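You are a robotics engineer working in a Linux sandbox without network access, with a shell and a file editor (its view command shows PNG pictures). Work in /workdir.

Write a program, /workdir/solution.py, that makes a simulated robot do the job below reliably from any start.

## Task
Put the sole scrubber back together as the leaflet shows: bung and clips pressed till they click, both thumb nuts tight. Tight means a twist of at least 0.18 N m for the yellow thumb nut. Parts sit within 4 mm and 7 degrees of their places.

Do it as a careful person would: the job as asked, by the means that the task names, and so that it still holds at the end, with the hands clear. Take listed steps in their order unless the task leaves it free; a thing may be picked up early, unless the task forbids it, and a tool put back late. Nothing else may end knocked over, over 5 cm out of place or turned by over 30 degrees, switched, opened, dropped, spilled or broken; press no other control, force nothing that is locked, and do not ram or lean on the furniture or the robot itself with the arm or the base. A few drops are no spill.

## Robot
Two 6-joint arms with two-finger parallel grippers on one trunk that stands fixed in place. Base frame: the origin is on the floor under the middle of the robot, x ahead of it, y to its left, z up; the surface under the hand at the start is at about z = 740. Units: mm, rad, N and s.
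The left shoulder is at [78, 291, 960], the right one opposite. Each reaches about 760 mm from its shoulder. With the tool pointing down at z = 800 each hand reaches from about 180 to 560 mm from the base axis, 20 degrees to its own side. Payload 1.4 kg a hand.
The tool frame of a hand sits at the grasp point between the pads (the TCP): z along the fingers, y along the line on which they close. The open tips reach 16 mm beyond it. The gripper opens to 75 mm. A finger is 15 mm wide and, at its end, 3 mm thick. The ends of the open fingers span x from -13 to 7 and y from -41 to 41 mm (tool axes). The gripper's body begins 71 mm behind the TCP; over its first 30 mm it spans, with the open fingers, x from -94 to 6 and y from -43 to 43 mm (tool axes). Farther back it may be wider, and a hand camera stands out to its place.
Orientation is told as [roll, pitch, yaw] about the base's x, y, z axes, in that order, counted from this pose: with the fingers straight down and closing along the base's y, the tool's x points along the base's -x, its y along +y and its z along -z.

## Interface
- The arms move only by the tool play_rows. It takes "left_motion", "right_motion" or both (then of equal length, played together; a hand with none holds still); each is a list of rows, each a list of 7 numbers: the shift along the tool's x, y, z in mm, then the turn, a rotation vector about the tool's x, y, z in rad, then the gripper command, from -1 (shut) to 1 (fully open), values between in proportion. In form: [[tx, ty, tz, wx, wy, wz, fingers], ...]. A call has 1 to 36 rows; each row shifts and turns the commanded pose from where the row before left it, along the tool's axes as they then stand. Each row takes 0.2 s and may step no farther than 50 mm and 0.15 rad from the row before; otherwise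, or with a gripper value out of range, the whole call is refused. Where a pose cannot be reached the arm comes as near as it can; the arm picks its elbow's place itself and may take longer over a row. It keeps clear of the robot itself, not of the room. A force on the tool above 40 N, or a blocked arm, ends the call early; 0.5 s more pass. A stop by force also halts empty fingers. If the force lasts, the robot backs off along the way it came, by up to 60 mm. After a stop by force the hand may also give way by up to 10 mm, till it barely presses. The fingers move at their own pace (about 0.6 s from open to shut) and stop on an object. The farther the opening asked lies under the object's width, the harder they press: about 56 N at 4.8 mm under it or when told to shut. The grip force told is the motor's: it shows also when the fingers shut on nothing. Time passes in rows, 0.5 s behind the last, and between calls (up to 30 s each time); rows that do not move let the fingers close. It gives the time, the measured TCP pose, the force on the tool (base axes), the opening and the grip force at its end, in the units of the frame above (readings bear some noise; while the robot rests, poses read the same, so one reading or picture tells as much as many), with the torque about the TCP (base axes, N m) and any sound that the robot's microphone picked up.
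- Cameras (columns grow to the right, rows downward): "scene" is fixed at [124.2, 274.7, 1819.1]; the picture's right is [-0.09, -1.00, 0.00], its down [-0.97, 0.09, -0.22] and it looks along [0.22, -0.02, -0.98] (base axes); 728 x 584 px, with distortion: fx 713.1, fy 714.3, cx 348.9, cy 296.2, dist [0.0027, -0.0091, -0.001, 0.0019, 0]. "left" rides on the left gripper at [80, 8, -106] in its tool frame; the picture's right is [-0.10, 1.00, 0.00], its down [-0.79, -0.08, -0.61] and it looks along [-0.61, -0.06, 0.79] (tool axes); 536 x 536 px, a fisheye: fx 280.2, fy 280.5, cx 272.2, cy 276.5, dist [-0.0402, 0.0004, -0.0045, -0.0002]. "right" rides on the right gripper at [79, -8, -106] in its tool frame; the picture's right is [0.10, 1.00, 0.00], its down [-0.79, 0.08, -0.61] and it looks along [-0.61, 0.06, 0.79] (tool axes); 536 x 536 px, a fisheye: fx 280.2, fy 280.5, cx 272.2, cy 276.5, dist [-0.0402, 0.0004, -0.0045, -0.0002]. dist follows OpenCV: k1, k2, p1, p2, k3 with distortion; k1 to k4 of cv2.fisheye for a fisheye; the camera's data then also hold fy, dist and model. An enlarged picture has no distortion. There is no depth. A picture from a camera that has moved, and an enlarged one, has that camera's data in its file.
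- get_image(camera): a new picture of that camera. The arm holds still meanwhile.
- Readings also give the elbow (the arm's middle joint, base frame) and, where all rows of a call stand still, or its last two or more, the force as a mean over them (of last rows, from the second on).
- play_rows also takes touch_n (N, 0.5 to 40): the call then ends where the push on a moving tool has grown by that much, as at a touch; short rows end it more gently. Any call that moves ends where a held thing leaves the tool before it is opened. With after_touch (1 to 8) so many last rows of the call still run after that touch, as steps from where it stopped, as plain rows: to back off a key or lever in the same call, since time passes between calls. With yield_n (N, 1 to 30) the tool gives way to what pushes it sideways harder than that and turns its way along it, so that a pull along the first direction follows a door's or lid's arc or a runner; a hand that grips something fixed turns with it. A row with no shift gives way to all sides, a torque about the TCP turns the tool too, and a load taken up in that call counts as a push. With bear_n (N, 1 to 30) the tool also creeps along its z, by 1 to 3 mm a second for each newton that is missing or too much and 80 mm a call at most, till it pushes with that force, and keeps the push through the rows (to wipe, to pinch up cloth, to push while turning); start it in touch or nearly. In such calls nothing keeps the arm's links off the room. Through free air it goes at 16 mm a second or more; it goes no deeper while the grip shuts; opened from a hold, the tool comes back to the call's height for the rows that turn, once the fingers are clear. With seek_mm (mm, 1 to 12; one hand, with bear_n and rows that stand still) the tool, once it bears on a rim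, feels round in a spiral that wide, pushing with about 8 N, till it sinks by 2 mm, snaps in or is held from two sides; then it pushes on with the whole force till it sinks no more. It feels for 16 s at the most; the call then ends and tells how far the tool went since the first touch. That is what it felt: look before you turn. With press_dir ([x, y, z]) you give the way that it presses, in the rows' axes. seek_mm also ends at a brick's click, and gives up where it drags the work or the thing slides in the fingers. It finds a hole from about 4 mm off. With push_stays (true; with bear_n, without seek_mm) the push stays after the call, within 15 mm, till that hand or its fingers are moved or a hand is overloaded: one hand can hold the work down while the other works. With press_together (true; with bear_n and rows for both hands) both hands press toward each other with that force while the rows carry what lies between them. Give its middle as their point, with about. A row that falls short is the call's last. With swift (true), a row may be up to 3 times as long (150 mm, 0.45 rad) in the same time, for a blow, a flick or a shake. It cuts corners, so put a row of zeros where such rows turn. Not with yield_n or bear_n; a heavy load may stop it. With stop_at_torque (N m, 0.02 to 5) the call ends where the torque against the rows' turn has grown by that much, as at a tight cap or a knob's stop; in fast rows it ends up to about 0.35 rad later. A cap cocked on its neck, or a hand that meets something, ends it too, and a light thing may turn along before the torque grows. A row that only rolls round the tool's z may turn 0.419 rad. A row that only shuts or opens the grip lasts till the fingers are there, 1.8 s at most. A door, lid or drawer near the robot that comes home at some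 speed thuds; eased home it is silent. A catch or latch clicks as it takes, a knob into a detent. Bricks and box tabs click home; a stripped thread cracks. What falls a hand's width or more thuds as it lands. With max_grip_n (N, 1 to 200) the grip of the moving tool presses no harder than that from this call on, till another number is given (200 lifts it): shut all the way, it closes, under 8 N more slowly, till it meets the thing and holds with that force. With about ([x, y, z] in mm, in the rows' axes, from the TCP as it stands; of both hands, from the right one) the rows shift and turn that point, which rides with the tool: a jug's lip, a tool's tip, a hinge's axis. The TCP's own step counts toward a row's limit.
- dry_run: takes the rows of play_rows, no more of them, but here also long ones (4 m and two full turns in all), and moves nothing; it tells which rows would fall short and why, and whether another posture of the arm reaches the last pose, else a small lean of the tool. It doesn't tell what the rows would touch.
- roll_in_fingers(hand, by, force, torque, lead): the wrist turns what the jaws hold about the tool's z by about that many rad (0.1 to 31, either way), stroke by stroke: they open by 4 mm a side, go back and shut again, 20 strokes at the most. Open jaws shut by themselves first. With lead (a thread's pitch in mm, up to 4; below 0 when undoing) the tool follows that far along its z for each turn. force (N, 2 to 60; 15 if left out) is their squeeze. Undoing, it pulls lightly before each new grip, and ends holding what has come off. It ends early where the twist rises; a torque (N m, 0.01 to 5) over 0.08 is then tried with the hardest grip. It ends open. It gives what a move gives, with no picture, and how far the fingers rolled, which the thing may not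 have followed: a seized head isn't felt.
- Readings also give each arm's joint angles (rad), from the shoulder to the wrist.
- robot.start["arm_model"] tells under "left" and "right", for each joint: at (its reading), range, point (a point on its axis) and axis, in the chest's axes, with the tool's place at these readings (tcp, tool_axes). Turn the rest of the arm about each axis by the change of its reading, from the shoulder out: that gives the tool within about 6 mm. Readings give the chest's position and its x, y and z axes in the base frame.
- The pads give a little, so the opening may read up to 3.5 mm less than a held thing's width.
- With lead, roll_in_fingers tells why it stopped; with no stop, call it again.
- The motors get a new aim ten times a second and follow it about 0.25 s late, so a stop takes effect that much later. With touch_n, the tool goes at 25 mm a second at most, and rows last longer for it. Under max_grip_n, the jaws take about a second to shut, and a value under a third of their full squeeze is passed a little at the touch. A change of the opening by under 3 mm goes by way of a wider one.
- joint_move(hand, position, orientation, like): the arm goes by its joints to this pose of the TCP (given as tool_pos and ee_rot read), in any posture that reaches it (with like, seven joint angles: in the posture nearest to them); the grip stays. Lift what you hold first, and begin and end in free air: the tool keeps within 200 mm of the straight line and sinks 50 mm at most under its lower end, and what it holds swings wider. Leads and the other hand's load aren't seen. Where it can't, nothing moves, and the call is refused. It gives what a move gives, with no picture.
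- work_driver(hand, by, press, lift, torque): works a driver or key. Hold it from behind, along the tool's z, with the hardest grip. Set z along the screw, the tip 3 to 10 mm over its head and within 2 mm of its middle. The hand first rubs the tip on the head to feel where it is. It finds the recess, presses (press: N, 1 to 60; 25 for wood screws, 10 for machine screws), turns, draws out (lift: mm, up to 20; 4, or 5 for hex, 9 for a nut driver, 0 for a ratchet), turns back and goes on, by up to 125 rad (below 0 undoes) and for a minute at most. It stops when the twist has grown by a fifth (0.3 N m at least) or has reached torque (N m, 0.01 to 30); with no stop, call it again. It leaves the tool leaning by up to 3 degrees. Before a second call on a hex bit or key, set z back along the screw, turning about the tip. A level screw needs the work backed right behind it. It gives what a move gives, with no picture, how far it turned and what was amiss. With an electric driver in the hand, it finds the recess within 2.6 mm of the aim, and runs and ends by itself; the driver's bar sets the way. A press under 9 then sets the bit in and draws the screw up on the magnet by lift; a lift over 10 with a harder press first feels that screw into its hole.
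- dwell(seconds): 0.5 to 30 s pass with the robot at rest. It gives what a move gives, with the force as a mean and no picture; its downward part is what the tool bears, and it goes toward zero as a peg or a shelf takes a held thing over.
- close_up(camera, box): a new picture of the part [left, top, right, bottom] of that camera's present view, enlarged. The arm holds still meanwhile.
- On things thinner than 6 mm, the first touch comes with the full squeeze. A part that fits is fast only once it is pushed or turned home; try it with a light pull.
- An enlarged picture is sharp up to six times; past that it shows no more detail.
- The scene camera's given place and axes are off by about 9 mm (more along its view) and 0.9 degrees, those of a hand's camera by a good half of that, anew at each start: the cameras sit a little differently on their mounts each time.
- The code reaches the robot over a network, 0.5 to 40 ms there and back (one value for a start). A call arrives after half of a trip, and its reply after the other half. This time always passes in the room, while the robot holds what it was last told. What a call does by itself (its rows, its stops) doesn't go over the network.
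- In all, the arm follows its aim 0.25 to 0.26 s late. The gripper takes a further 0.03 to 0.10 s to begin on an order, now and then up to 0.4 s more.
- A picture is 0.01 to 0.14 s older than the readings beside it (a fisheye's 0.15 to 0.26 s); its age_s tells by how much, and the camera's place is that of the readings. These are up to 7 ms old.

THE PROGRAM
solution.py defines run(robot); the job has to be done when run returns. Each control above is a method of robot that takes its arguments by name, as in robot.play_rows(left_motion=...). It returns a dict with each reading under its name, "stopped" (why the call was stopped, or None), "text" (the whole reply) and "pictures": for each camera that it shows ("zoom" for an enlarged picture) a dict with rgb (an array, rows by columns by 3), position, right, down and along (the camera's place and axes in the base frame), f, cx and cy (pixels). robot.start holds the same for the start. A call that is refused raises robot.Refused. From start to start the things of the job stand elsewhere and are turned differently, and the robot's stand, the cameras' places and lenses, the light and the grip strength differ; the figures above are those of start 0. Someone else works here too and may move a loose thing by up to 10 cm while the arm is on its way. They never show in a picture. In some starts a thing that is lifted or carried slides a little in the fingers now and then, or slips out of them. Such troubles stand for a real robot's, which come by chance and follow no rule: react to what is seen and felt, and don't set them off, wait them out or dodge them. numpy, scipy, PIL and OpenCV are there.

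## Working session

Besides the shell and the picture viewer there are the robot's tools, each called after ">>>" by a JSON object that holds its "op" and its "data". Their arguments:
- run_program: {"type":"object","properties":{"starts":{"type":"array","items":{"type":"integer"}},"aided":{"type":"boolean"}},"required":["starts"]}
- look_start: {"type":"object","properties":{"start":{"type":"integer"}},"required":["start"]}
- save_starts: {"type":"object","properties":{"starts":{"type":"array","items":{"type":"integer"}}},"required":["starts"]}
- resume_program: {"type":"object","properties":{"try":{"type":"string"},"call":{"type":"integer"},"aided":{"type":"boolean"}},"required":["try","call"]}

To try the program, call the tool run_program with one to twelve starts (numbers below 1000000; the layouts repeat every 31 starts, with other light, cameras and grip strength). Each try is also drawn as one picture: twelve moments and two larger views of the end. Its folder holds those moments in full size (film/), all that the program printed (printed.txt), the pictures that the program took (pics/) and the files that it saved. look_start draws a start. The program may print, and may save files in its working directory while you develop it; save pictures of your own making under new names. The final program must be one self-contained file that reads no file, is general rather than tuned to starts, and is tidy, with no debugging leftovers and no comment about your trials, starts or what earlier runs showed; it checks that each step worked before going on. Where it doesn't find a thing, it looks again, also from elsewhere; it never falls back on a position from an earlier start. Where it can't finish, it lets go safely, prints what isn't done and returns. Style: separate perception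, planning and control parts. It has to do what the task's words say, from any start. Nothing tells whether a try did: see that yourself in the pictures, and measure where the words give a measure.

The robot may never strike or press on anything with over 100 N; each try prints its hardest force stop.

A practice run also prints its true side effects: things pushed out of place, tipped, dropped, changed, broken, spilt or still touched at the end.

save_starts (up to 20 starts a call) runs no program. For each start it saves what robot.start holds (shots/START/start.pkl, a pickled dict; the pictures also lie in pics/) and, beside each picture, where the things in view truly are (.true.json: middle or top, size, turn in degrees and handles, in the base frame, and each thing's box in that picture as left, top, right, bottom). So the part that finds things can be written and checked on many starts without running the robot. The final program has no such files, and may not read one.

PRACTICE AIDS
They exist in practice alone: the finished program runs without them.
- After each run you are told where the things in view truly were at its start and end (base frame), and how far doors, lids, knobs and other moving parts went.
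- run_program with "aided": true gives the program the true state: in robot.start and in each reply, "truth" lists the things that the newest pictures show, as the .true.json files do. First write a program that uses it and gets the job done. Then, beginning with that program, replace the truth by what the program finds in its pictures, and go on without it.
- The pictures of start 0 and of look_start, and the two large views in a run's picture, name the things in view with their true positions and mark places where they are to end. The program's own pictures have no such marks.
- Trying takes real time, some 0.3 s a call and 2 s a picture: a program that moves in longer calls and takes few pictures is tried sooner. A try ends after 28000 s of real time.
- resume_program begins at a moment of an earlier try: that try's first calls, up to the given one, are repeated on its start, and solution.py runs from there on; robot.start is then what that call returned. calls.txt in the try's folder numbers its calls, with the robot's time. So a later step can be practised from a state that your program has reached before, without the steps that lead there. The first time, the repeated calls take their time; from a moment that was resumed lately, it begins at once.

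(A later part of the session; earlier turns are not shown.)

```bash
cd /workdir && cat src/b_arm.py src/c_solids.py src/f_models.py
```

```text
class Kinematics:
    """Closed-form kinematics of one arm, built from the robot's own arm model."""

    JOINTS = [0, 1, 3, 4, 5, 6]

    def __init__(self, start, hand):
        model = start["arm_model"][hand]
        chest = Pose(np.array(start["chest axes"], float).T, start["chest position"])
        self.at = np.array(model["at"])[self.JOINTS]
        self.limits = np.array(model["range"])[self.JOINTS]
        self.points = chest(np.array(model["point"])[self.JOINTS])
        self.axes = unit(np.array(model["axis"])[self.JOINTS] @ chest.R.T)
        u, _, vt = np.linalg.svd(chest.R @ np.array(model["tool_axes"]).T)
        self.tool = Pose(u @ vt, chest(model["tcp"]))
        self.foot = self.points[0]
        self.roll_sense = np.sign(self.axes[5] @ self.tool.R[:, 2])
        self.normal = self.axes[1]
        self.radial = np.cross(self.normal, UP)
        self.cross = self.points[4] + self.axes[4] * ((self.points[5] - self.points[4]) @ self.axes[4])
        self.shoulder, elbow, wrist, cross = (self._flat(p - self.foot) for p in (*self.points[1:4], self.cross))
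        self.upper, self.fore, self.palm = elbow - self.shoulder, wrist - elbow, cross - wrist

    def _flat(self, v):
        return v @ UP + 1j * (v @ self.radial)

    def tool_at(self, q):
        R, p = np.eye(3), np.zeros(3)
        for point, axis, angle in zip(self.points, self.axes, q - self.at):
            step = turn(axis * angle)
            R, p = R @ step, p + R @ (point - step @ point)
        return Pose(R, p) @ self.tool

    def solve(self, R, p):
        """Joint angles for stacks of tool poses, and how many mm of reach are left at each."""
        change = R @ self.tool.R.T
        cross = p + change @ (self.cross - self.tool.p) - self.foot
        swing = wrap(np.arctan2(cross[:, 1], cross[:, 0]) - math.atan2(self.radial[1], self.radial[0]))
        change = Rotation.from_rotvec(-swing[:, None] * UP).as_matrix() @ change
        yaw_axis, roll_axis = self.axes[4], self.axes[5]
        roll_now = change @ roll_axis
        side = np.cross(yaw_axis, roll_axis) @ self.normal
        lean = math.atan2(roll_axis @ self.normal, abs(side))
        yaw = (np.arcsin(np.clip(roll_now @ self.normal, -1, 1)) - lean) * np.sign(side)
        yawed = Rotation.from_rotvec(yaw[:, None] * yaw_axis).as_matrix()
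        pitch = np.angle(self._flat(roll_now) / self._flat(yawed @ roll_axis))
        pitched = Rotation.from_rotvec(pitch[:, None] * self.normal).as_matrix()
        roll = Rotation.from_matrix(np.swapaxes(pitched @ yawed, 1, 2) @ change).as_rotvec() @ roll_axis
        wrist = cross[:, 2] + 1j * np.hypot(cross[:, 0], cross[:, 1]) - self.palm * np.exp(1j * pitch) - self.shoulder
        a, b, span = abs(self.upper), abs(self.fore), np.abs(wrist)
        bend = np.arccos(np.clip((span ** 2 - a * a - b * b) / (2 * a * b), -1, 1))
        lift = wrap(np.angle(wrist) - np.angle(a + b * np.exp(1j * bend)) - np.angle(self.upper))
        elbow = bend - np.angle(self.fore / self.upper)
        q = self.at + np.stack([swing * self.axes[0, 2], lift, elbow, pitch - lift - elbow, yaw, roll], -1)
        return wrap(q), a + b - span

    def room(self, q):
        """How far the nearest joint is from its stop, counting a degree as 3 mm."""
        return np.degrees(np.minimum(q - self.limits[:, 0], self.limits[:, 1] - q).min(axis=-1)) * 3

    def joints_of(self, pose):
        return self.solve(pose.R[None], pose.p[None])[0][0]


class Solid:
    """A convex body whose outline is ragged by `fuzz` mm.

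    `top` and `side` tell how strongly its faces show the colour looked for (nan: unknown).
    """

    def __init__(self, corners, top=math.nan, side=math.nan, fuzz=0.0):
        self.corners = np.asarray(corners, float)
        self.top, self.side, self.fuzz = top, side, fuzz
        hull = ConvexHull(self.corners)
        self.planes = hull.equations[np.unique(hull.equations.round(4), axis=0, return_index=True)[1]]
        self.middle = (self.corners.min(0) + self.corners.max(0)) / 2
        self.radius = np.linalg.norm(self.corners - self.middle, axis=1).max()
        face, slot = np.nonzero(hull.neighbors > np.arange(len(hull.neighbors))[:, None])
        sides = np.stack([hull.equations[face, :3], hull.equations[hull.neighbors[face, slot], :3]], 1)
        ends = np.stack([hull.simplices[face, (slot + 1) % 3], hull.simplices[face, (slot + 2) % 3]], 1)
        bent = np.sum(sides[:, 0] * sides[:, 1], axis=1) < 0.9999
        self.ends, self.sides = self.corners[ends[bent]], sides[bent]
        self.triangles = self.corners[hull.simplices]

    def placed(self, pose):
        return Solid(pose(self.corners), self.top, self.side, self.fuzz)

    def skin(self, spacing):
        """Points all over the surface, corners first."""
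        count = math.ceil(4 * self.radius / spacing)
        shares = grid(range(count + 1), range(count + 1)) / count
        shares = np.column_stack([shares, 1 - shares.sum(axis=1)])
        points = np.vstack([self.corners, (shares[shares[:, 2] > -1e-9] @ self.triangles).reshape(-1, 3)])
        return points[np.unique(np.round(points / spacing), axis=0, return_index=True)[1]]

    def depth(self, points):
        """Roughly the distance of points from the body, below zero inside it."""
        return (points @ self.planes[:, :3].T + self.planes[:, 3]).max(axis=-1)

    def hit(self, eye, rays, swell=0.0):
        """How far each ray goes before it enters the body (inf if never), and whether through the top."""
        reach, on_top = np.full(len(rays), np.inf), np.zeros(len(rays), bool)
        to_middle = self.middle - eye
        near = np.nonzero(to_middle @ to_middle - (rays @ to_middle) ** 2 < (self.radius + 2 * swell) ** 2)[0]
        slope = rays[near] @ self.planes[:, :3].T + 1e-12
        at = -(self.planes[:, :3] @ eye + self.planes[:, 3] - swell) / slope
        entries = np.where(slope < 0, at, -np.inf)
        first = entries.max(axis=1)
        struck = (first > 0) & (first <= np.where(slope > 0, at, np.inf).min(axis=1))
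        reach[near[struck]] = first[struck]
        on_top[near] = self.planes[entries.argmax(axis=1), 2] > 0.6
        return reach, on_top

    def outline(self, eye, spacing):
        """Points, directions and lengths of the pieces of crease and silhouette that face the eye."""
        facing = np.einsum("ekj,ej->ek", self.sides, eye - self.ends[:, 0]) > 0
        crease = np.sum(self.sides[:, 0] * self.sides[:, 1], axis=1) < 0.85
        ends = self.ends[(facing[:, 0] != facing[:, 1]) | (crease & facing[:, 0])]
        span = ends[:, 1] - ends[:, 0]
        length = np.linalg.norm(span, axis=1)
        counts = np.maximum(np.round(length / spacing).astype(int), 1)
        edge = np.repeat(np.arange(len(ends)), counts)
        share = (np.arange(len(edge)) - np.repeat(np.cumsum(counts) - counts, counts) + 0.5) / counts[edge]
        return ends[edge, 0] + share[:, None] * span[edge], unit(span[edge]), (length / counts)[edge]


def block(x, y, z, *shades):
    return Solid([(a, b, c) for a in x for b in y for c in z], *shades)


def rounded(x, y, z, radius, *shades):
    insets = radius * np.vstack([1 - np.eye(3), 0.29 + 0.71 * np.eye(3)])
    return Solid(np.vstack([block(*np.add((x, y, z), np.outer(inset, (1, -1)))).corners for inset in insets]), *shades)


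def ring_points(radius, z, centre=(0.0, 0.0), count=24):
    angles = np.arange(count) * 2 * math.pi / count
    radius = radius * 2 / (1 + math.cos(math.pi / count))
    return np.stack([centre[0] + radius * np.cos(angles), centre[1] + radius * np.sin(angles), np.full(count, z)], 1)


def drum(radius, z, *shades, centre=(0.0, 0.0), top_radius=None):
    return Solid(np.vstack([ring_points(radius, z[0], centre), ring_points(top_radius or radius, z[1], centre)]), *shades)


def shaft(radius, x, *shades):
    return Solid(np.vstack([ring_points(radius, x[0]), ring_points(radius, x[1])])[:, ::-1], *shades)


def cast(solids, eye, rays, swell=0.0):
    """Distance to the first solid along each ray, and that face's shade (0 where there is none)."""
    reach, shade = np.full(len(rays), np.inf), np.zeros(len(rays))
    for solid in solids:
        at, on_top = solid.hit(eye, rays, swell)
        nearer = at < reach
        reach[nearer] = at[nearer]
        shade[nearer] = np.where(on_top[nearer], solid.top, solid.side)
    return reach, shade


# =============================================================================
# What the things look like
#
# The work frame lies in the middle of the scrubber's top face, with x toward the soap ring and y toward the studs.
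# A part's frame lies in the middle of its underside, the roller's in the middle of its axle.
# =============================================================================


@dataclass(frozen=True)
class Colour:
    """A hue in degrees with its width and usual chroma.

    Without a hue it is darkness below the brightness `strength`, with chroma counting `width` times as brightness.
    """
    hue: float
    width: float
    strength: float


RED, ORANGE, YELLOW = Colour(3, 10, 0.75), Colour(21, 7, 0.85), Colour(45, 7, 0.85)
GREEN, TEAL, BLUE = Colour(155, 12, 0.3), Colour(186, 18, 0.38), Colour(223, 14, 0.25)
WOOD = Colour(33, 7, 0.5)
DARK, BLACK, DULL = Colour(None, 0, 0.75), Colour(None, 1.5, 0.75), Colour(None, 0, 1.6)
ANY = math.nan

TABLE = -72.0
TABLE_HEIGHT = 740.0
BOARD_TOP = TABLE + 9
WELL_Y = -39.0
STUDS = ((-85.0, 50.25), (85.0, 50.25))
STUD_TOP = 72.0
THREAD_LENGTH = 7.0
RING = (113.05, -51.55)
BUTTON = (-113.05, -54.65)
WIDE_OPEN = 75.0

# A finger from tip to root: tool z, x of its back edge, and its inner and outer face's distance from the pad.
FINGER = ((16, -6, 0, 2.5), (0, -20, 0.6, 4.8), (-13, -32, 1, 7.7), (-32, -55, 4, 15), (-45, -80, 5.4, 20.7))
ROLL_AXIS = vec(-44, 0, 0)
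PAD = vec(0, 0, 9)


@functools.lru_cache(maxsize=None)
def finger_solids(opening):
    return [Solid([(x, side * (opening / 2 + y), z) for z, back, *faces in pair for x in (7, back) for y in faces], 1, 1)
            for side in (-1, 1) for pair in zip(FINGER, FINGER[1:])]


@functools.lru_cache(maxsize=None)
def palm_solids(opening):
    carriers = [block((-98, 9), (side * (opening / 2 - 1), side * (opening / 2 + 29)), (-58, -45)) for side in (-1, 1)]
    return carriers + [block((-97, 9), (-47, 47), (-86, -56)), drum(29, (-200, -86), centre=ROLL_AXIS[:2])]


def gripper_solids(opening):
    return finger_solids(round(opening)) + palm_solids(round(opening))


CAMERA_SOLIDS = [block((72, 103), (-23, 23), (-136, -104)), block((-15, 75), (-12, 12), (-135, -95))]
ROLL_MOTOR = block((-141, -70), (-30, 30), (-205, -135))
TRUNK = [block((-75, 158), (-425, 425), (860, 898))] + [drum(50, (898, 1010), centre=(60, y)) for y in (-300, 300)]


def housing(*shades):
    return [block((-137.6, -56), (-87.8, 87.8), (-60, -0.55), *shades),
            block((56, 137.6), (-87.8, 87.8), (-60, -0.55), *shades),
            block((-56, 56), (-87.8, -77.75), (-60, -0.55), *shades),
            block((-56, 56), (0.4, 87.8), (-60, -0.55), *shades)]


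SCRUBBER = Shape(TEAL, [
    *housing(1, 0.55),
    block((-138.6, 138.6), (-88.8, 88.8), (TABLE, -60), 0, 0),
    block((-56, 56), (-77.75, 0.4), (-60, -26)),
    *(block((-39.7, 39.7), (y - 2.05, y + 2.05), (0, 1.7), 0, 0) for y in 17.05 + 16 * np.arange(4)),
    drum(8.7, (0, 4.1), 0, 0, centre=BUTTON),
    drum(21.2, (0, 20.2), 0, 0, centre=RING),
    drum(17.2, (19.2, 20.5), centre=RING),
    *(drum(13.1, (0, 4), 0, ANY, centre=stud) for stud in STUDS),
    *(drum(6, (0, 76), centre=stud) for stud in STUDS),
    *(block((side * 58, side * 82), (-51, -25), (0, 22)) for side in (-1, 1))])

SCRUBBER_BODY = [
    *housing(),
    block((-139, 139), (-89, 89), (TABLE, -52)),
    block((-160, 160), (-13, 13), (TABLE, TABLE + 7)),
    block((-40, 40), (15, 67), (0, 2)),
    drum(12, (0, 7), centre=BUTTON),
    drum(21.2, (0, 20.2), centre=RING),
    *(drum(13.1, (0, 4), centre=stud) for stud in STUDS),
    *(drum(4.75, (0, STUD_TOP), centre=stud) for stud in STUDS),
    *(block((side * x[0], side * x[1]), (WELL_Y - y, WELL_Y + y), z) for side in (-1, 1)
      for x, y, z in (((50, 56), 39, (-52, -35)), ((60, 72), 10, (0, 18)), ((76, 79), 11.5, (0, 15))))]

# The leaflet's frame lies under the middle of its lower edge. Each drawing: middle, half size and darkness.
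SHEET = Pose(turn((math.radians(69), 0, 0)), (0, 3, 8))
DRAWINGS = ((-152, 221, 40, 26, 1), (-51, 216, 49, 27, 0.6), (50, 216, 46, 27, 0.6), (151, 214, 36, 24, 0.7),
            (-151, 127, 36, 24, 0.6), (-50, 124, 32, 21, 0.6), (50, 124, 32, 21, 0.6), (151, 126, 36, 23, 0.6),
            (-100, 47, 43, 28, 1), (102, 45, 53, 33, 1), (-80, 278, 118, 9, 0.6))
LEAFLET_BODY = Solid([(x, y, z) for x in (-214, 214) for y, z in ((-2, 0), (106, 290), (147, 290), (147, 0))])

# The scrubber is screwed to its table, which stands against a wall with a rail.
TABLE_TOP = (-520, 432), (-222, 280)
WALL = [block((-1500, 1500), (280, 500), (TABLE, 1200)), block((-1500, 1500), (195, 280), (260, 340))]

ON_SIDE = turn((0, math.pi / 2, 0))
ON_BACK = turn((math.pi / 2, 0, 0))
ON_HEAD = turn((math.pi, 0, 0))
ROUND = [turn_z(angle) for angle in np.arange(24) * math.pi / 12]
TWO_WAYS = [np.eye(3), turn_z(math.pi)]


@dataclass(eq=False)
class Hold:
    """A way to grip a part: the tool's yaw on it, its width there, and the face that the pads can take.

    The face is a span across and a span of height. The fingertips go down to `tips`; without that, the hold is only
    good for fetching the part.
    """
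    yaw: float
    width: float
    across: tuple
    height: tuple
    tips: float = None
    cost: float = 0.0


@dataclass(eq=False)
class Kind:
    """A sort of thing: its looks and body, the turns that leave it alike, the ways it can rest, and its seats.

    It first meets the scrubber at `entry` above a seat, finds its opening if it is off by less than `play` along x
    and y, and may be pressed on once it is lower than `inside`.
    """
    name: str
    shape: Shape
    body: list
    alike: list
    rests: list
    holds: tuple = ()
    seats: tuple = ()
    entry: float = 0.0
    inside: float = 0.0
    play: tuple = (1.0, 1.0)
    clicks: bool = False

    def __post_init__(self):
        self.corners = np.vstack([solid.corners for solid in self.body])
        self.skin = np.vstack([solid.skin(6) for solid in self.body])
        self.middle = (self.corners.min(axis=0) + self.corners.max(axis=0)) / 2
        self.telling = vec(1, 1, 0) if self.alike is ROUND else vec(0, 1, 1) if len(self.alike) > 2 else np.ones(3)

    def resting(self, R, x, y, level):
        """Its pose when turned by R, with its middle over x, y and its lowest point on a level."""
        middle = R @ self.middle
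        return Pose(R, (x - middle[0], y - middle[1], level - (self.corners @ R[2]).min()))

    def gap(self, pose, other):
        """Distance and angle between two near poses, leaving out any spin that doesn't show."""
        angles = rotvec_of(pose.R.T @ other.R) * self.telling
        return np.linalg.norm(pose(self.middle) - other(self.middle)), np.linalg.norm(angles)


def bung():
    solids = [drum(11, (6.8, 20.8), 1, 0.6), drum(11, (20.8, 22), 1, 0.7, top_radius=9.7), drum(6.5, (0, 6.8), 0.6, 0.6)]
    return Kind("drain bung", Shape(RED, solids, True), solids, ROUND, [np.eye(3), ON_SIDE, ON_HEAD],
                holds=(Hold(0, 22, (0, 0), (8, 21), 11),), seats=(upright(0, WELL_Y, -59),), entry=7, inside=12, play=(1, 1), clicks=True)


def sieve():
    solids = [block((-55, 55), (-38, 38), (0, 2)), block((-3, 3), (-15, 15), (2, 16))]
    dots = grid([-5, -4, -3, -2, -1, 1, 2, 3, 4, 5], range(-3, 4), [0]) * 9.17 + (0, 0, 2)
    return Kind("sieve", Dots(DULL, solids, dots, 2.3), solids, TWO_WAYS, [np.eye(3)],
                holds=(Hold(math.pi / 2, 6, (-11, 11), (3, 15), 5),), seats=(upright(0, WELL_Y, -35),), entry=35, inside=29, play=(2.5, 2.5))


def roller():
    bristles = Solid(np.vstack([shaft(23.6, (-46, 46)).corners, shaft(21, (-50, 50)).corners]), 1, 1, fuzz=1.0)
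    solids = [bristles, shaft(14, (-51, 51), 1, 1), shaft(4, (-74, -51), 0, 0), shaft(4, (51, 74), 0, 0)]
    alike = [flip @ turn((angle, 0, 0)) for flip in TWO_WAYS for angle in np.arange(24) * math.pi / 12]
    return Kind("roller brush", Shape(BLUE, solids, True), [shaft(23, (-50.5, 50.5)), shaft(4, (-74.5, 74.5))], alike, [np.eye(3)],
                holds=(Hold(0, 47, (-40, 40), (0, 0), -8), Hold(0, 8, (54, 70), (0, 0), cost=0.5)), seats=(upright(0, WELL_Y, 8),), entry=14, inside=8, play=(1.5, 1.8))


def clip():
    bridge = (-8.6, 8.6), (-14, 14), (18.4, 27.1)
    legs = [block((-8.5, 8.5), (side * 10.15, side * 13.9), (0, 19.6), 0.8, 0.8) for side in (-1, 1)]
    return Kind("axle clip", Shape(ORANGE, [rounded(*bridge, 1.25, 1, 0.8), *legs], True), [block(*bridge), *legs], TWO_WAYS,
                [np.eye(3), ON_SIDE, ON_BACK, ON_HEAD],
                holds=(Hold(0, 28, (-4, 4), (3, 25), 11), Hold(math.pi / 2, 17, (-7, 7), (19, 26), 17.5, 0.3)),
                seats=(upright(-66, WELL_Y, 0), upright(66, WELL_Y, 0)), entry=18, inside=11, play=(2, 0.9), clicks=True)


def brush():
    bristles = Solid(np.vstack([drum(27.8, (7, 48)).corners, drum(25, (3, 52)).corners]), 1, 1, fuzz=1.0)
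    solids = [drum(16, (50, 55), 0, 0.5), drum(5.25, (54.5, 55.05), 0.6, 0.6), bristles]
    return Kind("side brush", Shape(BLACK, solids, edge_colour=DULL), [drum(28, (3, 52)), drum(16, (0, 55))], ROUND,
                [np.eye(3), ON_SIDE],
                holds=(Hold(0, 55, (0, 0), (12, 45), 28), Hold(0, 55, (0, 0), (12, 45), 14, 0.1)), seats=tuple(upright(*stud, 4) for stud in STUDS),
                entry=68, inside=61, play=(1.2, 1.2))


def nut():
    solids = [drum(15, (5, 16), 1, 0.6), drum(4.3, (15.5, 16.05), 0.25, 0.25), drum(9, (0, 5), 0.6, 0.6)]
    return Kind("thumb nut", Shape(YELLOW, solids, True), solids, ROUND, [np.eye(3), ON_SIDE, ON_HEAD],
                holds=(Hold(0, 30, (0, 0), (6, 15), 4.5),), seats=tuple(upright(*stud, 66) for stud in STUDS), entry=6, inside=3.5, play=(0.8, 0.8))


def bottle():
    solids = [drum(17, (0, 3.6), 0.7, 0.7), drum(17.1, (3.6, 57.2), 0.3, 0.3), drum(17, (57.2, 59), 1, 1),
              drum(17, (59, 70.2), 1, 1, top_radius=11.3), drum(11.3, (70.2, 85), 0.3, 0.3)]
    return Kind("soap bottle", Shape(GREEN, solids, True), [drum(17, (0, 62)), drum(11.3, (62, 85))], ROUND,
                [np.eye(3), ON_SIDE], holds=(Hold(0, 34, (0, 0), (15, 56), 38), Hold(0, 22.5, (0, 0), (71, 84), 70, 0.3)), seats=(upright(*RING, 0),),
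                entry=20, inside=14, play=(1, 1))


STEPS = BUNG, SIEVE, ROLLER, CLIP, BRUSH, NUT, BOTTLE = bung(), sieve(), roller(), clip(), brush(), nut(), bottle()
```

```bash
cd /workdir && cat src/p_plan.py
```

```text
# =============================================================================
# Planning
# =============================================================================

TILTS = np.radians(np.arange(-45, 76, 7.5))
TIP_CORNERS = np.array([(7, 0, 16), (-6, 0, 16), (-20, 0, 0)], float)
GAPS = ((10.0, 0.0), (6.0, 0.3), (3.5, 0.9))
RELEASE_GAP = 3.5
LEAST_SLACK = 5.0
STOPOVER_HEIGHT = 30.0
AWKWARD, DEAD_END = 2.5, 10.0
STROKE_STEP, STROKE_STEPS, STROKE_OPENING = math.radians(7.5), 16, 41.0
CLEAR_SIGHT = unit(vec(-0.3, 0, 1))


@functools.lru_cache(maxsize=None)
def gripper_skin(opening):
    """Points all over the gripper, and the room in mm that each should keep."""
    fingers = [solid.skin(5 if solid.middle[2] > -13 else 9) for solid in finger_solids(opening)]
    rest = [solid.skin(15) for solid in palm_solids(opening) + CAMERA_SOLIDS + [ROLL_MOTOR]]
    points = np.vstack(fingers + rest)
    return points, np.clip(2.5 + 0.1 * (16 - points[:, 2]), 2.5, 12), len(rest[-1])


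def hold_pose(hold, tilt):
    """The tool's pose in a part's frame when it holds the part with a tilt."""
    tool = tool_pose(np.zeros(3), hold.yaw, tilt)
    tool = tool.shifted(-tool(PAD))
    return tool.shifted(UP * (hold.tips - tool(TIP_CORNERS)[:, 2].min()))


def backed_off(tool):
    return tool.shifted(-45 * tool.R[:, 2])


@dataclass
class Held:
    """A part in a hand, with its pose in the tool's frame."""
    kind: Kind
    hand: str
    width: float
    grip: Pose

    def tool_for(self, pose, height=0.0):
        return pose.shifted(UP * height) @ self.grip.inv()


@dataclass
class Grasp:
    """A hand, a hold and a tilt for a kind of part."""
    kind: Kind
    hand: str
    hold: Hold
    tilt: float

    @property
    def cost(self):
        return self.hold.cost + 0.8 * abs(self.tilt - 0.25)

    def held(self, lift=np.zeros(3)):
        """The part as this grasp holds it, with the tool shifted along the part's axes."""
        return Held(self.kind, self.hand, self.hold.width, hold_pose(self.hold, self.tilt).shifted(lift).inv())


def grasps_of(kind):
    ways = itertools.product(HANDS, [hold for hold in kind.holds if hold.tips is not None], TILTS)
    return sorted((Grasp(kind, *way) for way in ways), key=lambda grasp: grasp.cost)


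@dataclass
class Pick:
    """How to take a thing: the tool's pose on it, the shifts that it comes by and goes by, and the fingers' opening.

    A pick that is `askew` has a hold instead of a grasp; the closing fingers turn the thing into line.
    """
    grasp: object
    held: Held
    tool: Pose
    way_in: list
    way_out: list
    opening: float
    cost: float

    @property
    def askew(self):
        return isinstance(self.grasp, Hold)

    @property
    def start(self):
        return self.tool.shifted(self.way_in[-1])

    def along(self, way):
        return [self.tool.shifted(shift) for shift in way]


def bite(points):
    """How deep points in the tool's frame lie within the outline of the pads."""
    x, z = points[..., 0], points[..., 2]
    return np.min([16 - z, z + 19, 7 - x, 0.745 * (x + 6) - 0.667 * (z - 16)], axis=0)


def skewed_grips(kind, hold, settings):
    """Tool poses in a part's frame, as stacks of turns and places, and what each costs for being skew or shallow.

    A setting tells which of the part's alike turns is meant, the swivel, incline and tilt of the tool, and the place
    of its pad's middle: across the hold's face, along the closing line, and in height.
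    """
    frames = np.array(kind.alike)[settings[:, 0].astype(int)] @ turn_z(hold.yaw)
    turns = Rotation.from_euler("ZXY", settings[:, 1:4]).as_matrix() @ TOOL_DOWN
    places = settings[:, 4:] - turns @ PAD
    face = grid(np.linspace(*hold.across, 9), [-hold.width / 2, hold.width / 2], np.linspace(*hold.height, 9))
    depth = bite((face - places[:, None]) @ turns).reshape(-1, 9, 2, 9).max(axis=(1, 3)).min(axis=1)
    skew = np.linalg.norm(settings[:, 1:3] * kind.telling[[2, 0]] * (1, 1.6), axis=1)
    cost = hold.cost + 2.5 * skew ** 2 + np.clip(1.6 - depth / 4.5, 0, 1) + 0.1 * np.abs(settings[:, 5])
    return frames @ turns, np.einsum("nij,nj->ni", frames, places), np.where(depth > 3, cost, np.inf)


class Planner:
    """Chooses grips and paths that the arms reach and that keep clear of all that is known."""

    def __init__(self, calibration, world, without=None, besides=()):
        self.calibration, self.world = calibration, world
        placed = [*world.obstacles(without), (TRUNK, calibration.stand()), *((thing.kind.body, thing.pose) for thing in besides)]
        self.solids = [solid.placed(pose) for solids, pose in placed for solid in solids]

    def distance(self, points, enough, table=TABLE - 2):
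        """Each point's distance from the table and the obstacles, as far as it is below `enough`."""
        flat = points.reshape(-1, 3).astype(np.float32)
        columns = np.ascontiguousarray(flat.T)
        distance = np.minimum(columns[2] - table, enough)
        for solid in self.solids:
            low, high = solid.corners.min(axis=0) - enough, solid.corners.max(axis=0) + enough
            near = np.nonzero((columns[2] < high[2]) & (columns[0] > low[0]) & (columns[0] < high[0])
                              & (columns[1] > low[1]) & (columns[1] < high[1]))[0]
            distance[near] = np.minimum(distance[near], solid.depth(flat[near]))
        return distance.reshape(points.shape[:-1])

    def clearance(self, tools, joints, opening, load=None, least=0.0):
        """The share of the wanted room that the gripper and its load keep at each tool pose, 1 being all of it."""
        skin, wanted, motor = gripper_skin(round(opening))
        points = np.repeat(skin[None], len(tools), axis=0)
        unroll = Rotation.from_rotvec(joints[:, 5:] * UP * self.calibration.arms["left"].roll_sense).as_matrix()
        points[:, -motor:] = (points[:, -motor:] - ROLL_AXIS) @ unroll + ROLL_AXIS
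        if load is not None:
            points = np.concatenate([points, np.repeat(load[None], len(tools), axis=0)], axis=1)
            wanted = np.concatenate([wanted, np.full(len(load), 2.0)])
        points = points @ np.array([tool.R.T for tool in tools]) + np.array([tool.p for tool in tools])[:, None]
        wanted = np.maximum(wanted, least)
        return np.minimum((self.distance(points, wanted.max()) / wanted).min(axis=1), 1)

    def costs(self, hand, chains, opening):
        """What it costs to pass through each chain of tool poses, for want of reach and room (inf: impossible)."""
        joints, slack = self.calibration.solve(hand, [tool for chain in chains for tool in chain])
        joints, slack = joints.reshape(len(chains), -1, 6), slack.reshape(len(chains), -1).min(axis=1)
        across, down = np.array([chain[0].R[2, 1:] for chain in chains]).T
        room = np.where((slack > LEAST_SLACK) & (down < -0.3), 1.0, 0.0)
        for stage in range(joints.shape[1]):
            alive = np.nonzero(room > 0.2)[0]
            if len(alive):
                tools = [chains[index][stage] for index in alive]
                room[alive] = np.minimum(room[alive], self.clearance(tools, joints[alive, stage], opening))
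        posture = 0.05 * np.abs(joints[:, 0, 5]) + 0.1 * np.abs(joints[:, 0, 4] - math.pi / 2) + 0.6 * np.abs(across)
        return np.where(room > 0.2, 3 * (1 - room) + np.clip(1 - slack / 30, 0, 1) + posture, np.inf)

    def best_pick(self, thing, grasp, near=None):
        """The cheapest way to take a thing with a grasp, or None."""
        kind, heights = thing.kind, thing.pose(thing.kind.corners)[:, 2]
        ways = []
        for part in (thing.pose @ Pose(R) for R in kind.alike):
            tool = grasp.held().tool_for(part)
            lift = max(heights.min() + 3 - tool(TIP_CORNERS)[:, 2].min(), 0)
            if lift < 6 and tool.R[2, 2] < -0.45 and abs(tool.R[2, 1]) < (0.6 if kind is ROLLER else 0.3):
                ways.append((grasp.held(lift * part.R[2]), tool.shifted(UP * lift)))
        best = None
        for gap, gap_cost in GAPS if ways else ():
            opening = min(grasp.hold.width + 2 * gap, WIDE_OPEN)
            picks = []
            for held, tool in ways:
                rise = max(heights.max() - tool(TIP_CORNERS)[:, 2].min() + 10, 32)
                cost = gap_cost + grasp.cost + (3 * near.gap(tool)[1] if near else 0)
                for slant, extra in ((UP, 0), (tool.R[:, 2] / tool.R[2, 2], 0.3)):
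                    way = [UP * 12, UP * 12 + slant * rise]
                    picks.append(Pick(grasp, held, tool, way, way, opening, cost + extra))
            chains = [pick.along([0, pick.way_in[1] / 2, pick.way_in[1]]) for pick in picks]
            for pick, cost in zip(picks, self.costs(grasp.hand, chains, opening)):
                pick.cost += cost
            for pick in sorted(picks, key=lambda pick: pick.cost):
                if pick.cost >= (best.cost if best else np.inf):
                    break
                if self.lifts_freely(thing, pick):
                    best = pick
            if best and best.cost < grasp.cost + 0.5:
                break
        return best

    def lifts_freely(self, thing, pick):
        """Whether the palm spares the thing, and the thing comes out without brushing anything."""
        skin = thing.pose(thing.kind.skin)
        in_tool = pick.tool.inv()(skin)
        if min(solid.depth(in_tool).min() for solid in palm_solids(round(pick.opening))) < 6:
            return False
        distance = self.distance(np.stack([skin + shift for shift in np.linspace(*pick.way_out, 3)]), 4.0)
        return distance[1:].min() >= min(distance[0].min() - 0.5, 3.0)

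    def pick_askew(self, thing, hand, hold, near=None):
        """The cheapest way to get any grip on a thing by a hold, found by sampling; or None."""
        kind, random = thing.kind, np.random.default_rng(0)
        around = Planner(self.calibration, self.world, thing, [thing])
        low = (0, -0.6, -0.5, -math.pi, hold.across[0] - 4, 0, hold.height[0] - 4)
        high = (len(kind.alike), 0.6, 0.5, math.pi, hold.across[1] + 4, 0, hold.height[1] + 4)
        settings = random.uniform(low, high, (40000, 7))
        R, p, costs = skewed_grips(kind, hold, settings)
        R, p = thing.pose.R @ R, thing.pose(p)
        fitting = np.isfinite(costs) & (R[:, 2, 2] < -0.3) & (np.abs(R[:, 2, 1]) < (0.95 if kind is ROLLER else 0.5))
        if near:
            fitting &= np.einsum("nij,ij->n", R, near.R) > 1 + 2 * math.cos(0.45)
        if fitting.any():
            fitting[fitting] = self.calibration.solve(hand, list(map(Pose, R[fitting], p[fitting])))[1] > 0
        settings, ranked = settings[fitting][:2500], []
        for scatter in (1, 0.6, 0.3, 0) if len(settings) else ():
            ranked = sorted(ranked + around.rate_askew(thing, hand, hold, settings), key=lambda pair: pair[0].cost)
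            if not ranked:
                break
            settings = np.repeat([setting for _, setting in ranked[:12]], 40, axis=0)
            settings += scatter * random.normal(0, (0, 0.07, 0.07, 0.07, 2, 1, 2), settings.shape)
        return next((pick for pick in (self.with_way_out(thing, pick) for pick, _ in ranked[:40]) if pick), None)

    def rate_askew(self, thing, hand, hold, settings):
        """The picks that some settings give, each with its setting, as far as the open fingers get there."""
        R, p, costs = skewed_grips(thing.kind, hold, settings)
        top, rated = thing.pose(thing.kind.corners)[:, 2].max(), []
        tools = [thing.pose @ Pose(*pose) for pose in zip(R, p)]
        for gap, gap_cost in GAPS:
            opening = min(hold.width + 2 * gap, WIDE_OPEN)
            on = costs + gap_cost + self.costs(hand, [[tool] for tool in tools], opening)
            picks = []
            for index in np.argsort(on)[:min(np.isfinite(on).sum(), 60)]:
                tool, setting = tools[index], settings[index]
                R, p, _ = skewed_grips(thing.kind, hold, setting[None] * (0, 0, 0, 1, 1, 0, 1))
                held = Held(thing.kind, hand, hold.width, Pose(R[0], p[0]).inv())
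                for slant in (-tool.R[:, 2], unit(UP - tool.R[:, 1] * tool.R[2, 1])):
                    length = np.clip((top + 10 - tool(TIP_CORNERS)[:, 2].min()) / slant[2], 40, 60)
                    picks.append((Pick(hold, held, tool, [slant * 12, slant * length], [], opening, costs[index] + gap_cost), setting))
            chains = [pick.along([0, *pick.way_in, sum(pick.way_in) / 2]) for pick, _ in picks]
            for (pick, setting), cost in zip(picks, self.costs(hand, chains, opening) if picks else ()):
                pick.cost += cost
                rated += [(pick, setting)] if cost < np.inf else []
        return rated

    def with_way_out(self, thing, pick):
        """A pick with the straightest way up that frees the thing, or None."""
        inward = unit((self.calibration.stand()(self.calibration.arms[pick.held.hand].foot) - pick.tool.p) * (1, 1, 0))
        for slant in (UP, UP + 0.15 * inward, UP + 0.4 * inward, pick.way_in[0] / pick.way_in[0][2]):
            pick.way_out = [slant * 12, slant * 45]
            chain = pick.along(np.linspace(*pick.way_out, 3))
            if self.costs(pick.held.hand, [chain], pick.held.width)[0] < np.inf and self.lifts_freely(thing, pick):
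                return pick
        return None

    def pick_again(self, thing, pick):
        """A pick like an earlier one for a thing whose place is now known better, or None."""
        if pick.askew:
            return self.pick_askew(thing, pick.held.hand, pick.grasp, pick.tool)
        return self.best_pick(thing, pick.grasp, pick.tool)

    def lowering_costs(self, held, poses, height):
        """What it costs to lower a held part from a height into each of some poses, and to let it go."""
        chains = [[held.tool_for(pose, z) for z in np.linspace(0, height, 2 + int(height / 35))] for pose in poses]
        level = [abs(chain[0].R[2, 1]) < 0.6 for chain in chains]
        return np.where(level, self.costs(held.hand, chains, held.width + 2 * RELEASE_GAP), np.inf)

    def best_place(self, held, seat, near=None):
        """The cheapest turn of a seat for a held part, and its cost."""
        turned = [seat @ Pose(R) for R in held.kind.alike]
        costs = self.lowering_costs(held, turned, hover_height(held.kind, seat))
        costs += [0.5 * near.gap(held.tool_for(pose))[1] if near else 0 for pose in turned]
        return turned[costs.argmin()], costs.min()

    def choose(self, thing, seats):
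        """The cheapest way on for a thing: its cost, a Pick, and one of the seats or else a stopover."""
        picks, best = [], (np.inf, None, None)
        for grasp in grasps_of(thing.kind):
            pick = self.best_pick(thing, grasp) if grasp.cost < best[0] else None
            picks += [pick] if pick else []
            for seat in seats if pick and pick.cost < best[0] else ():
                best = min(best, (pick.cost + self.best_place(pick.held, seat)[1], pick, seat), key=cost_of)
        picks = best_few(picks, lambda pick: (pick.cost, pick.grasp))
        if not picks or picks[0].cost > AWKWARD:
            holds = {hold.width: hold for hold in thing.kind.holds[::-1]}.values()
            picks += filter(None, (self.pick_askew(thing, hand, hold) for hand in HANDS for hold in holds))
            picks.sort(key=lambda pick: pick.cost)
        if picks and best[0] > picks[0].cost + 2:
            cost, index, pose = self.best_stopover([(pick.cost, pick.held) for pick in picks], seats)
            best = min(best, (cost + 1, picks[index], pose), key=cost_of)
        return best

    def best_stopover(self, ways, seats):
        """Where on the table a part is best set down, to be gripped anew for one of some seats.

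        It can be held in several `ways`, each with its cost. Gives the cost, the way's index and the part's pose.
        """
        kind = ways[0][1].kind
        onward = [(grasp.cost + min(self.best_place(grasp.held(), seat)[1] for seat in seats), grasp) for grasp in grasps_of(kind)]
        onward = [(cost, grasp.held()) for cost, grasp in best_few(onward, lambda pair: pair) if cost < np.inf]
        good_enough = ways[0][0] + min(map(cost_of, onward), default=DEAD_END) + 0.8
        best, spots = (np.inf, 0, None), self.free_spots(kind, [held.hand for _, held in ways[:1] + onward[:1]])
        for rest in kind.rests:
            for x, y, _ in spots:
                poses = [kind.resting(yaw @ rest @ flip, x, y, TABLE) for flip in TWO_WAYS for yaw in ROUND]
                down = np.array([cost + self.lowering_costs(held, poses, STOPOVER_HEIGHT) for cost, held in ways])
                if down.min() >= best[0]:
                    continue
                up = np.full(len(poses), DEAD_END + ways[0][0] + poses[0].lean)
                for cost, held in onward:
                    up = np.minimum(up, cost + self.lowering_costs(held, poses, STOPOVER_HEIGHT + 15))
                up = up.min() if kind.alike is ROUND and rest is kind.rests[0] else np.minimum(up, np.roll(up, len(ROUND)))
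                way, index = np.unravel_index((down + up).argmin(), down.shape)
                best = min(best, ((down + up).min(), way, poses[index]), key=cost_of)
                if best[0] < good_enough:
                    return best
            if best[0] < DEAD_END + ways[0][0]:
                break
        return best

    def free_spots(self, kind, hands):
        """Places on the table with room for a part, those in easy reach of some hands first."""
        spots = grid(*(np.arange(*span, 35) for span in TABLE_TOP), [TABLE + 4])
        room = kind.shape.size / 2 + 28
        spots = spots[on_table(spots, kind.shape.size / 2 + 15) & (self.distance(spots, room, -np.inf) >= room)]
        feet = [self.calibration.stand()(self.calibration.arms[hand].foot) for hand in hands]
        awkward = sum((np.linalg.norm((spots - foot)[:, :2], axis=1) - 400) ** 2 for foot in feet)
        return spots[np.argsort(awkward)[:40]]

    def best_stroke(self, seat):
        """The cheapest long clockwise stroke round a seated nut: its cost, the hand, and the tool's poses."""
        best = np.inf, None, None
        for grasp in grasps_of(NUT):
            if grasp.cost > best[0]:
                break
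            tools = [grasp.held().tool_for(seat @ Pose(turn_z(-angle))) for angle in np.arange(0, 6.28, STROKE_STEP)]
            along = self.costs(grasp.hand, [[tool, tool.shifted(UP * 4)] for tool in tools], STROKE_OPENING)
            worst = self.costs(grasp.hand, [[backed_off(tool)] for tool in tools], STROKE_OPENING)
            for count in range(1, STROKE_STEPS + 2):
                worst = np.maximum(worst, np.roll(along, 1 - count))
                first = worst.argmin()
                cost = grasp.cost + worst[first] + 2.5 * (STROKE_STEPS + 1) / count
                best = min(best, (cost, grasp.hand, (2 * tools)[first:first + count]), key=cost_of) if count > 4 else best
        return best

    def first_free(self, hand, tools, room, sights=()):
        """The first of some tool poses that the arm reaches, that keeps so much room and that shows some points; or None."""
        joints, slack = self.calibration.solve(hand, tools)
        for tool, angles in itertools.compress(zip(tools, joints), slack > 2 * LEAST_SLACK):
            if all(self.in_sight(hand, tool, sights)) and self.clearance([tool], angles[None], WIDE_OPEN, least=room)[0] >= 1:
                return tool
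        return None

    def in_sight(self, hand, tool, points):
        """Which of some points no obstacle hides from a hand's camera."""
        eye = tool(self.calibration.mounts[hand].p)
        spokes = np.reshape(points, (-1, 3)) - eye
        return cast(self.solids if len(spokes) else (), eye, unit(spokes))[0] > np.linalg.norm(spokes, axis=1) - 2

    def lookout(self, hand, target, earlier=(), sights=()):
        """A tool pose whose camera looks down on a target and sees some points, unlike some earlier ones; or None."""
        toward = target - self.calibration.stand()(self.calibration.arms[hand].foot)
        bearing, options = math.atan2(toward[1], toward[0]), []
        for swing, tilt, distance, aside in grid(both_ways(2, 0.4), np.arange(-0.45, 0.7, 0.18), range(245, 520, 45), (0, 0.3)):
            tool = tool_pose(np.zeros(3), bearing + swing, tilt)
            tool = tool.shifted(target - tool(self.calibration.mounts[hand].p + distance * unit(CLEAR_SIGHT + (aside, 0, 0))))
            cost = abs(distance - 280) / 250 + abs(tilt + 0.1) + 0.2 * abs(swing) + 2 * aside
            cost += sum(max(1.5 - np.linalg.norm(other.p - tool.p) / 100, 0) for other in earlier)
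            if tool.p[2] > STUD_TOP + 45:
                options.append((cost, tool))
        return self.first_free(hand, [tool for _, tool in sorted(options, key=cost_of)], 45, sights)

    def parking(self, hand):
        """A tool pose that leaves the table to the other arm."""
        foot = self.calibration.arms[hand].foot
        bearings = np.sign(foot[1]) * vec(1.1, 0.9, 1.3, 1.5, 0.7, 1.7, 0.5)
        tools = [self.calibration.stand() @ tool_pose((*(foot + turn_z(bearing)[:, 0] * 235)[:2], 1015), bearing)
                 for bearing in bearings]
        return self.first_free(hand, tools, 70) or self.first_free(hand, tools, 35) or tools[0]

    def route(self, hand, start, goal, opening, load=None):
        """Joint angles to pass through from one set to another, and the share of the wanted room that they keep."""
        ends = [start, goal]
        tools = [self.calibration.tool(hand, joints) for joints in ends]
        enough = self.clearance(tools, np.array(ends), opening, load, 14).min() - 0.05
        ways = [[], *([a] for end in tools for a in self.raised(hand, end))]
        ways += [[a, b] for a in self.raised(hand, tools[0]) for b in self.raised(hand, tools[1])]
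        ways = sorted(([start, *way, goal] for way in ways), key=lambda way: sum(map(joint_gap, way, way[1:])))
        rooms, best, best_room = {}, None, -np.inf
        for way in ways:
            room = 1.0
            for a, b in zip(way, way[1:]):
                key = a.tobytes(), b.tobytes()
                if key not in rooms and room > best_room:
                    joints = np.linspace(a, b, math.ceil(joint_gap(a, b) / 18) + 2)
                    rooms[key] = self.clearance([self.calibration.tool(hand, q) for q in joints], joints, opening, load, 14).min()
                room = min(room, rooms.get(key, -np.inf))
            if room > best_room:
                best, best_room = way, room
            if room >= enough:
                break
        return best, best_room

    def raised(self, hand, tool):
        """Joint angles that hold the tool higher, and nearer to the arm's foot where that is needed."""
        inward = unit((self.calibration.stand()(self.calibration.arms[hand].foot) - tool.p) * (1, 1, 0))
        found = []
        for height in (z for z in (30, 75, 120, 165, 215) if z > tool.p[2] - 20):
            pulls = [tool.shifted(UP * (height - tool.p[2]) + inward * pull) for pull in (0, 25, 50, 90, 140, 200, -50, -100)]
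            joints, slack = self.calibration.solve(hand, pulls)
            found += list(joints[slack > LEAST_SLACK][[0, 2] if (slack > LEAST_SLACK).sum() > 2 else slice(1)])
        return found


def cost_of(option):
    return option[0]


def best_few(options, cost_and_grasp):
    """The cheapest option for each hand, hold and rough tilt, the cheapest first."""
    kept = {}
    for option in sorted(options, key=lambda option: cost_and_grasp(option)[0]):
        grasp = cost_and_grasp(option)[1]
        kept.setdefault((grasp.hand, grasp.hold, grasp.tilt // 0.39), option)
    return list(kept.values())[:6]


def next_tap(kind, landings):
    """The likeliest offset of an opening from its expected place, after a part has missed it at some offsets."""
    offsets = level_shifts(6, 0.25)
    chance = 1 / (1 + np.sum(offsets ** 2, axis=1) / 6) ** 2
    for landing in landings:
        chance *= 1 - 0.92 * np.exp(-0.7 * np.sum(((offsets - landing)[:, :2] / kind.play) ** 2, axis=1) ** 2)
    return offsets[chance.argmax()]


def joint_gap(a, b):
    """About how many mm the gripper goes between two sets of joint angles."""
    return np.linalg.norm((b - a) * (450, 450, 400, 250, 200, 130))


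def hover_height(kind, seat):
    """How far above its seat a part waits before it goes in."""
    return max(kind.entry, -seat.p[2] + 5) + 16
```

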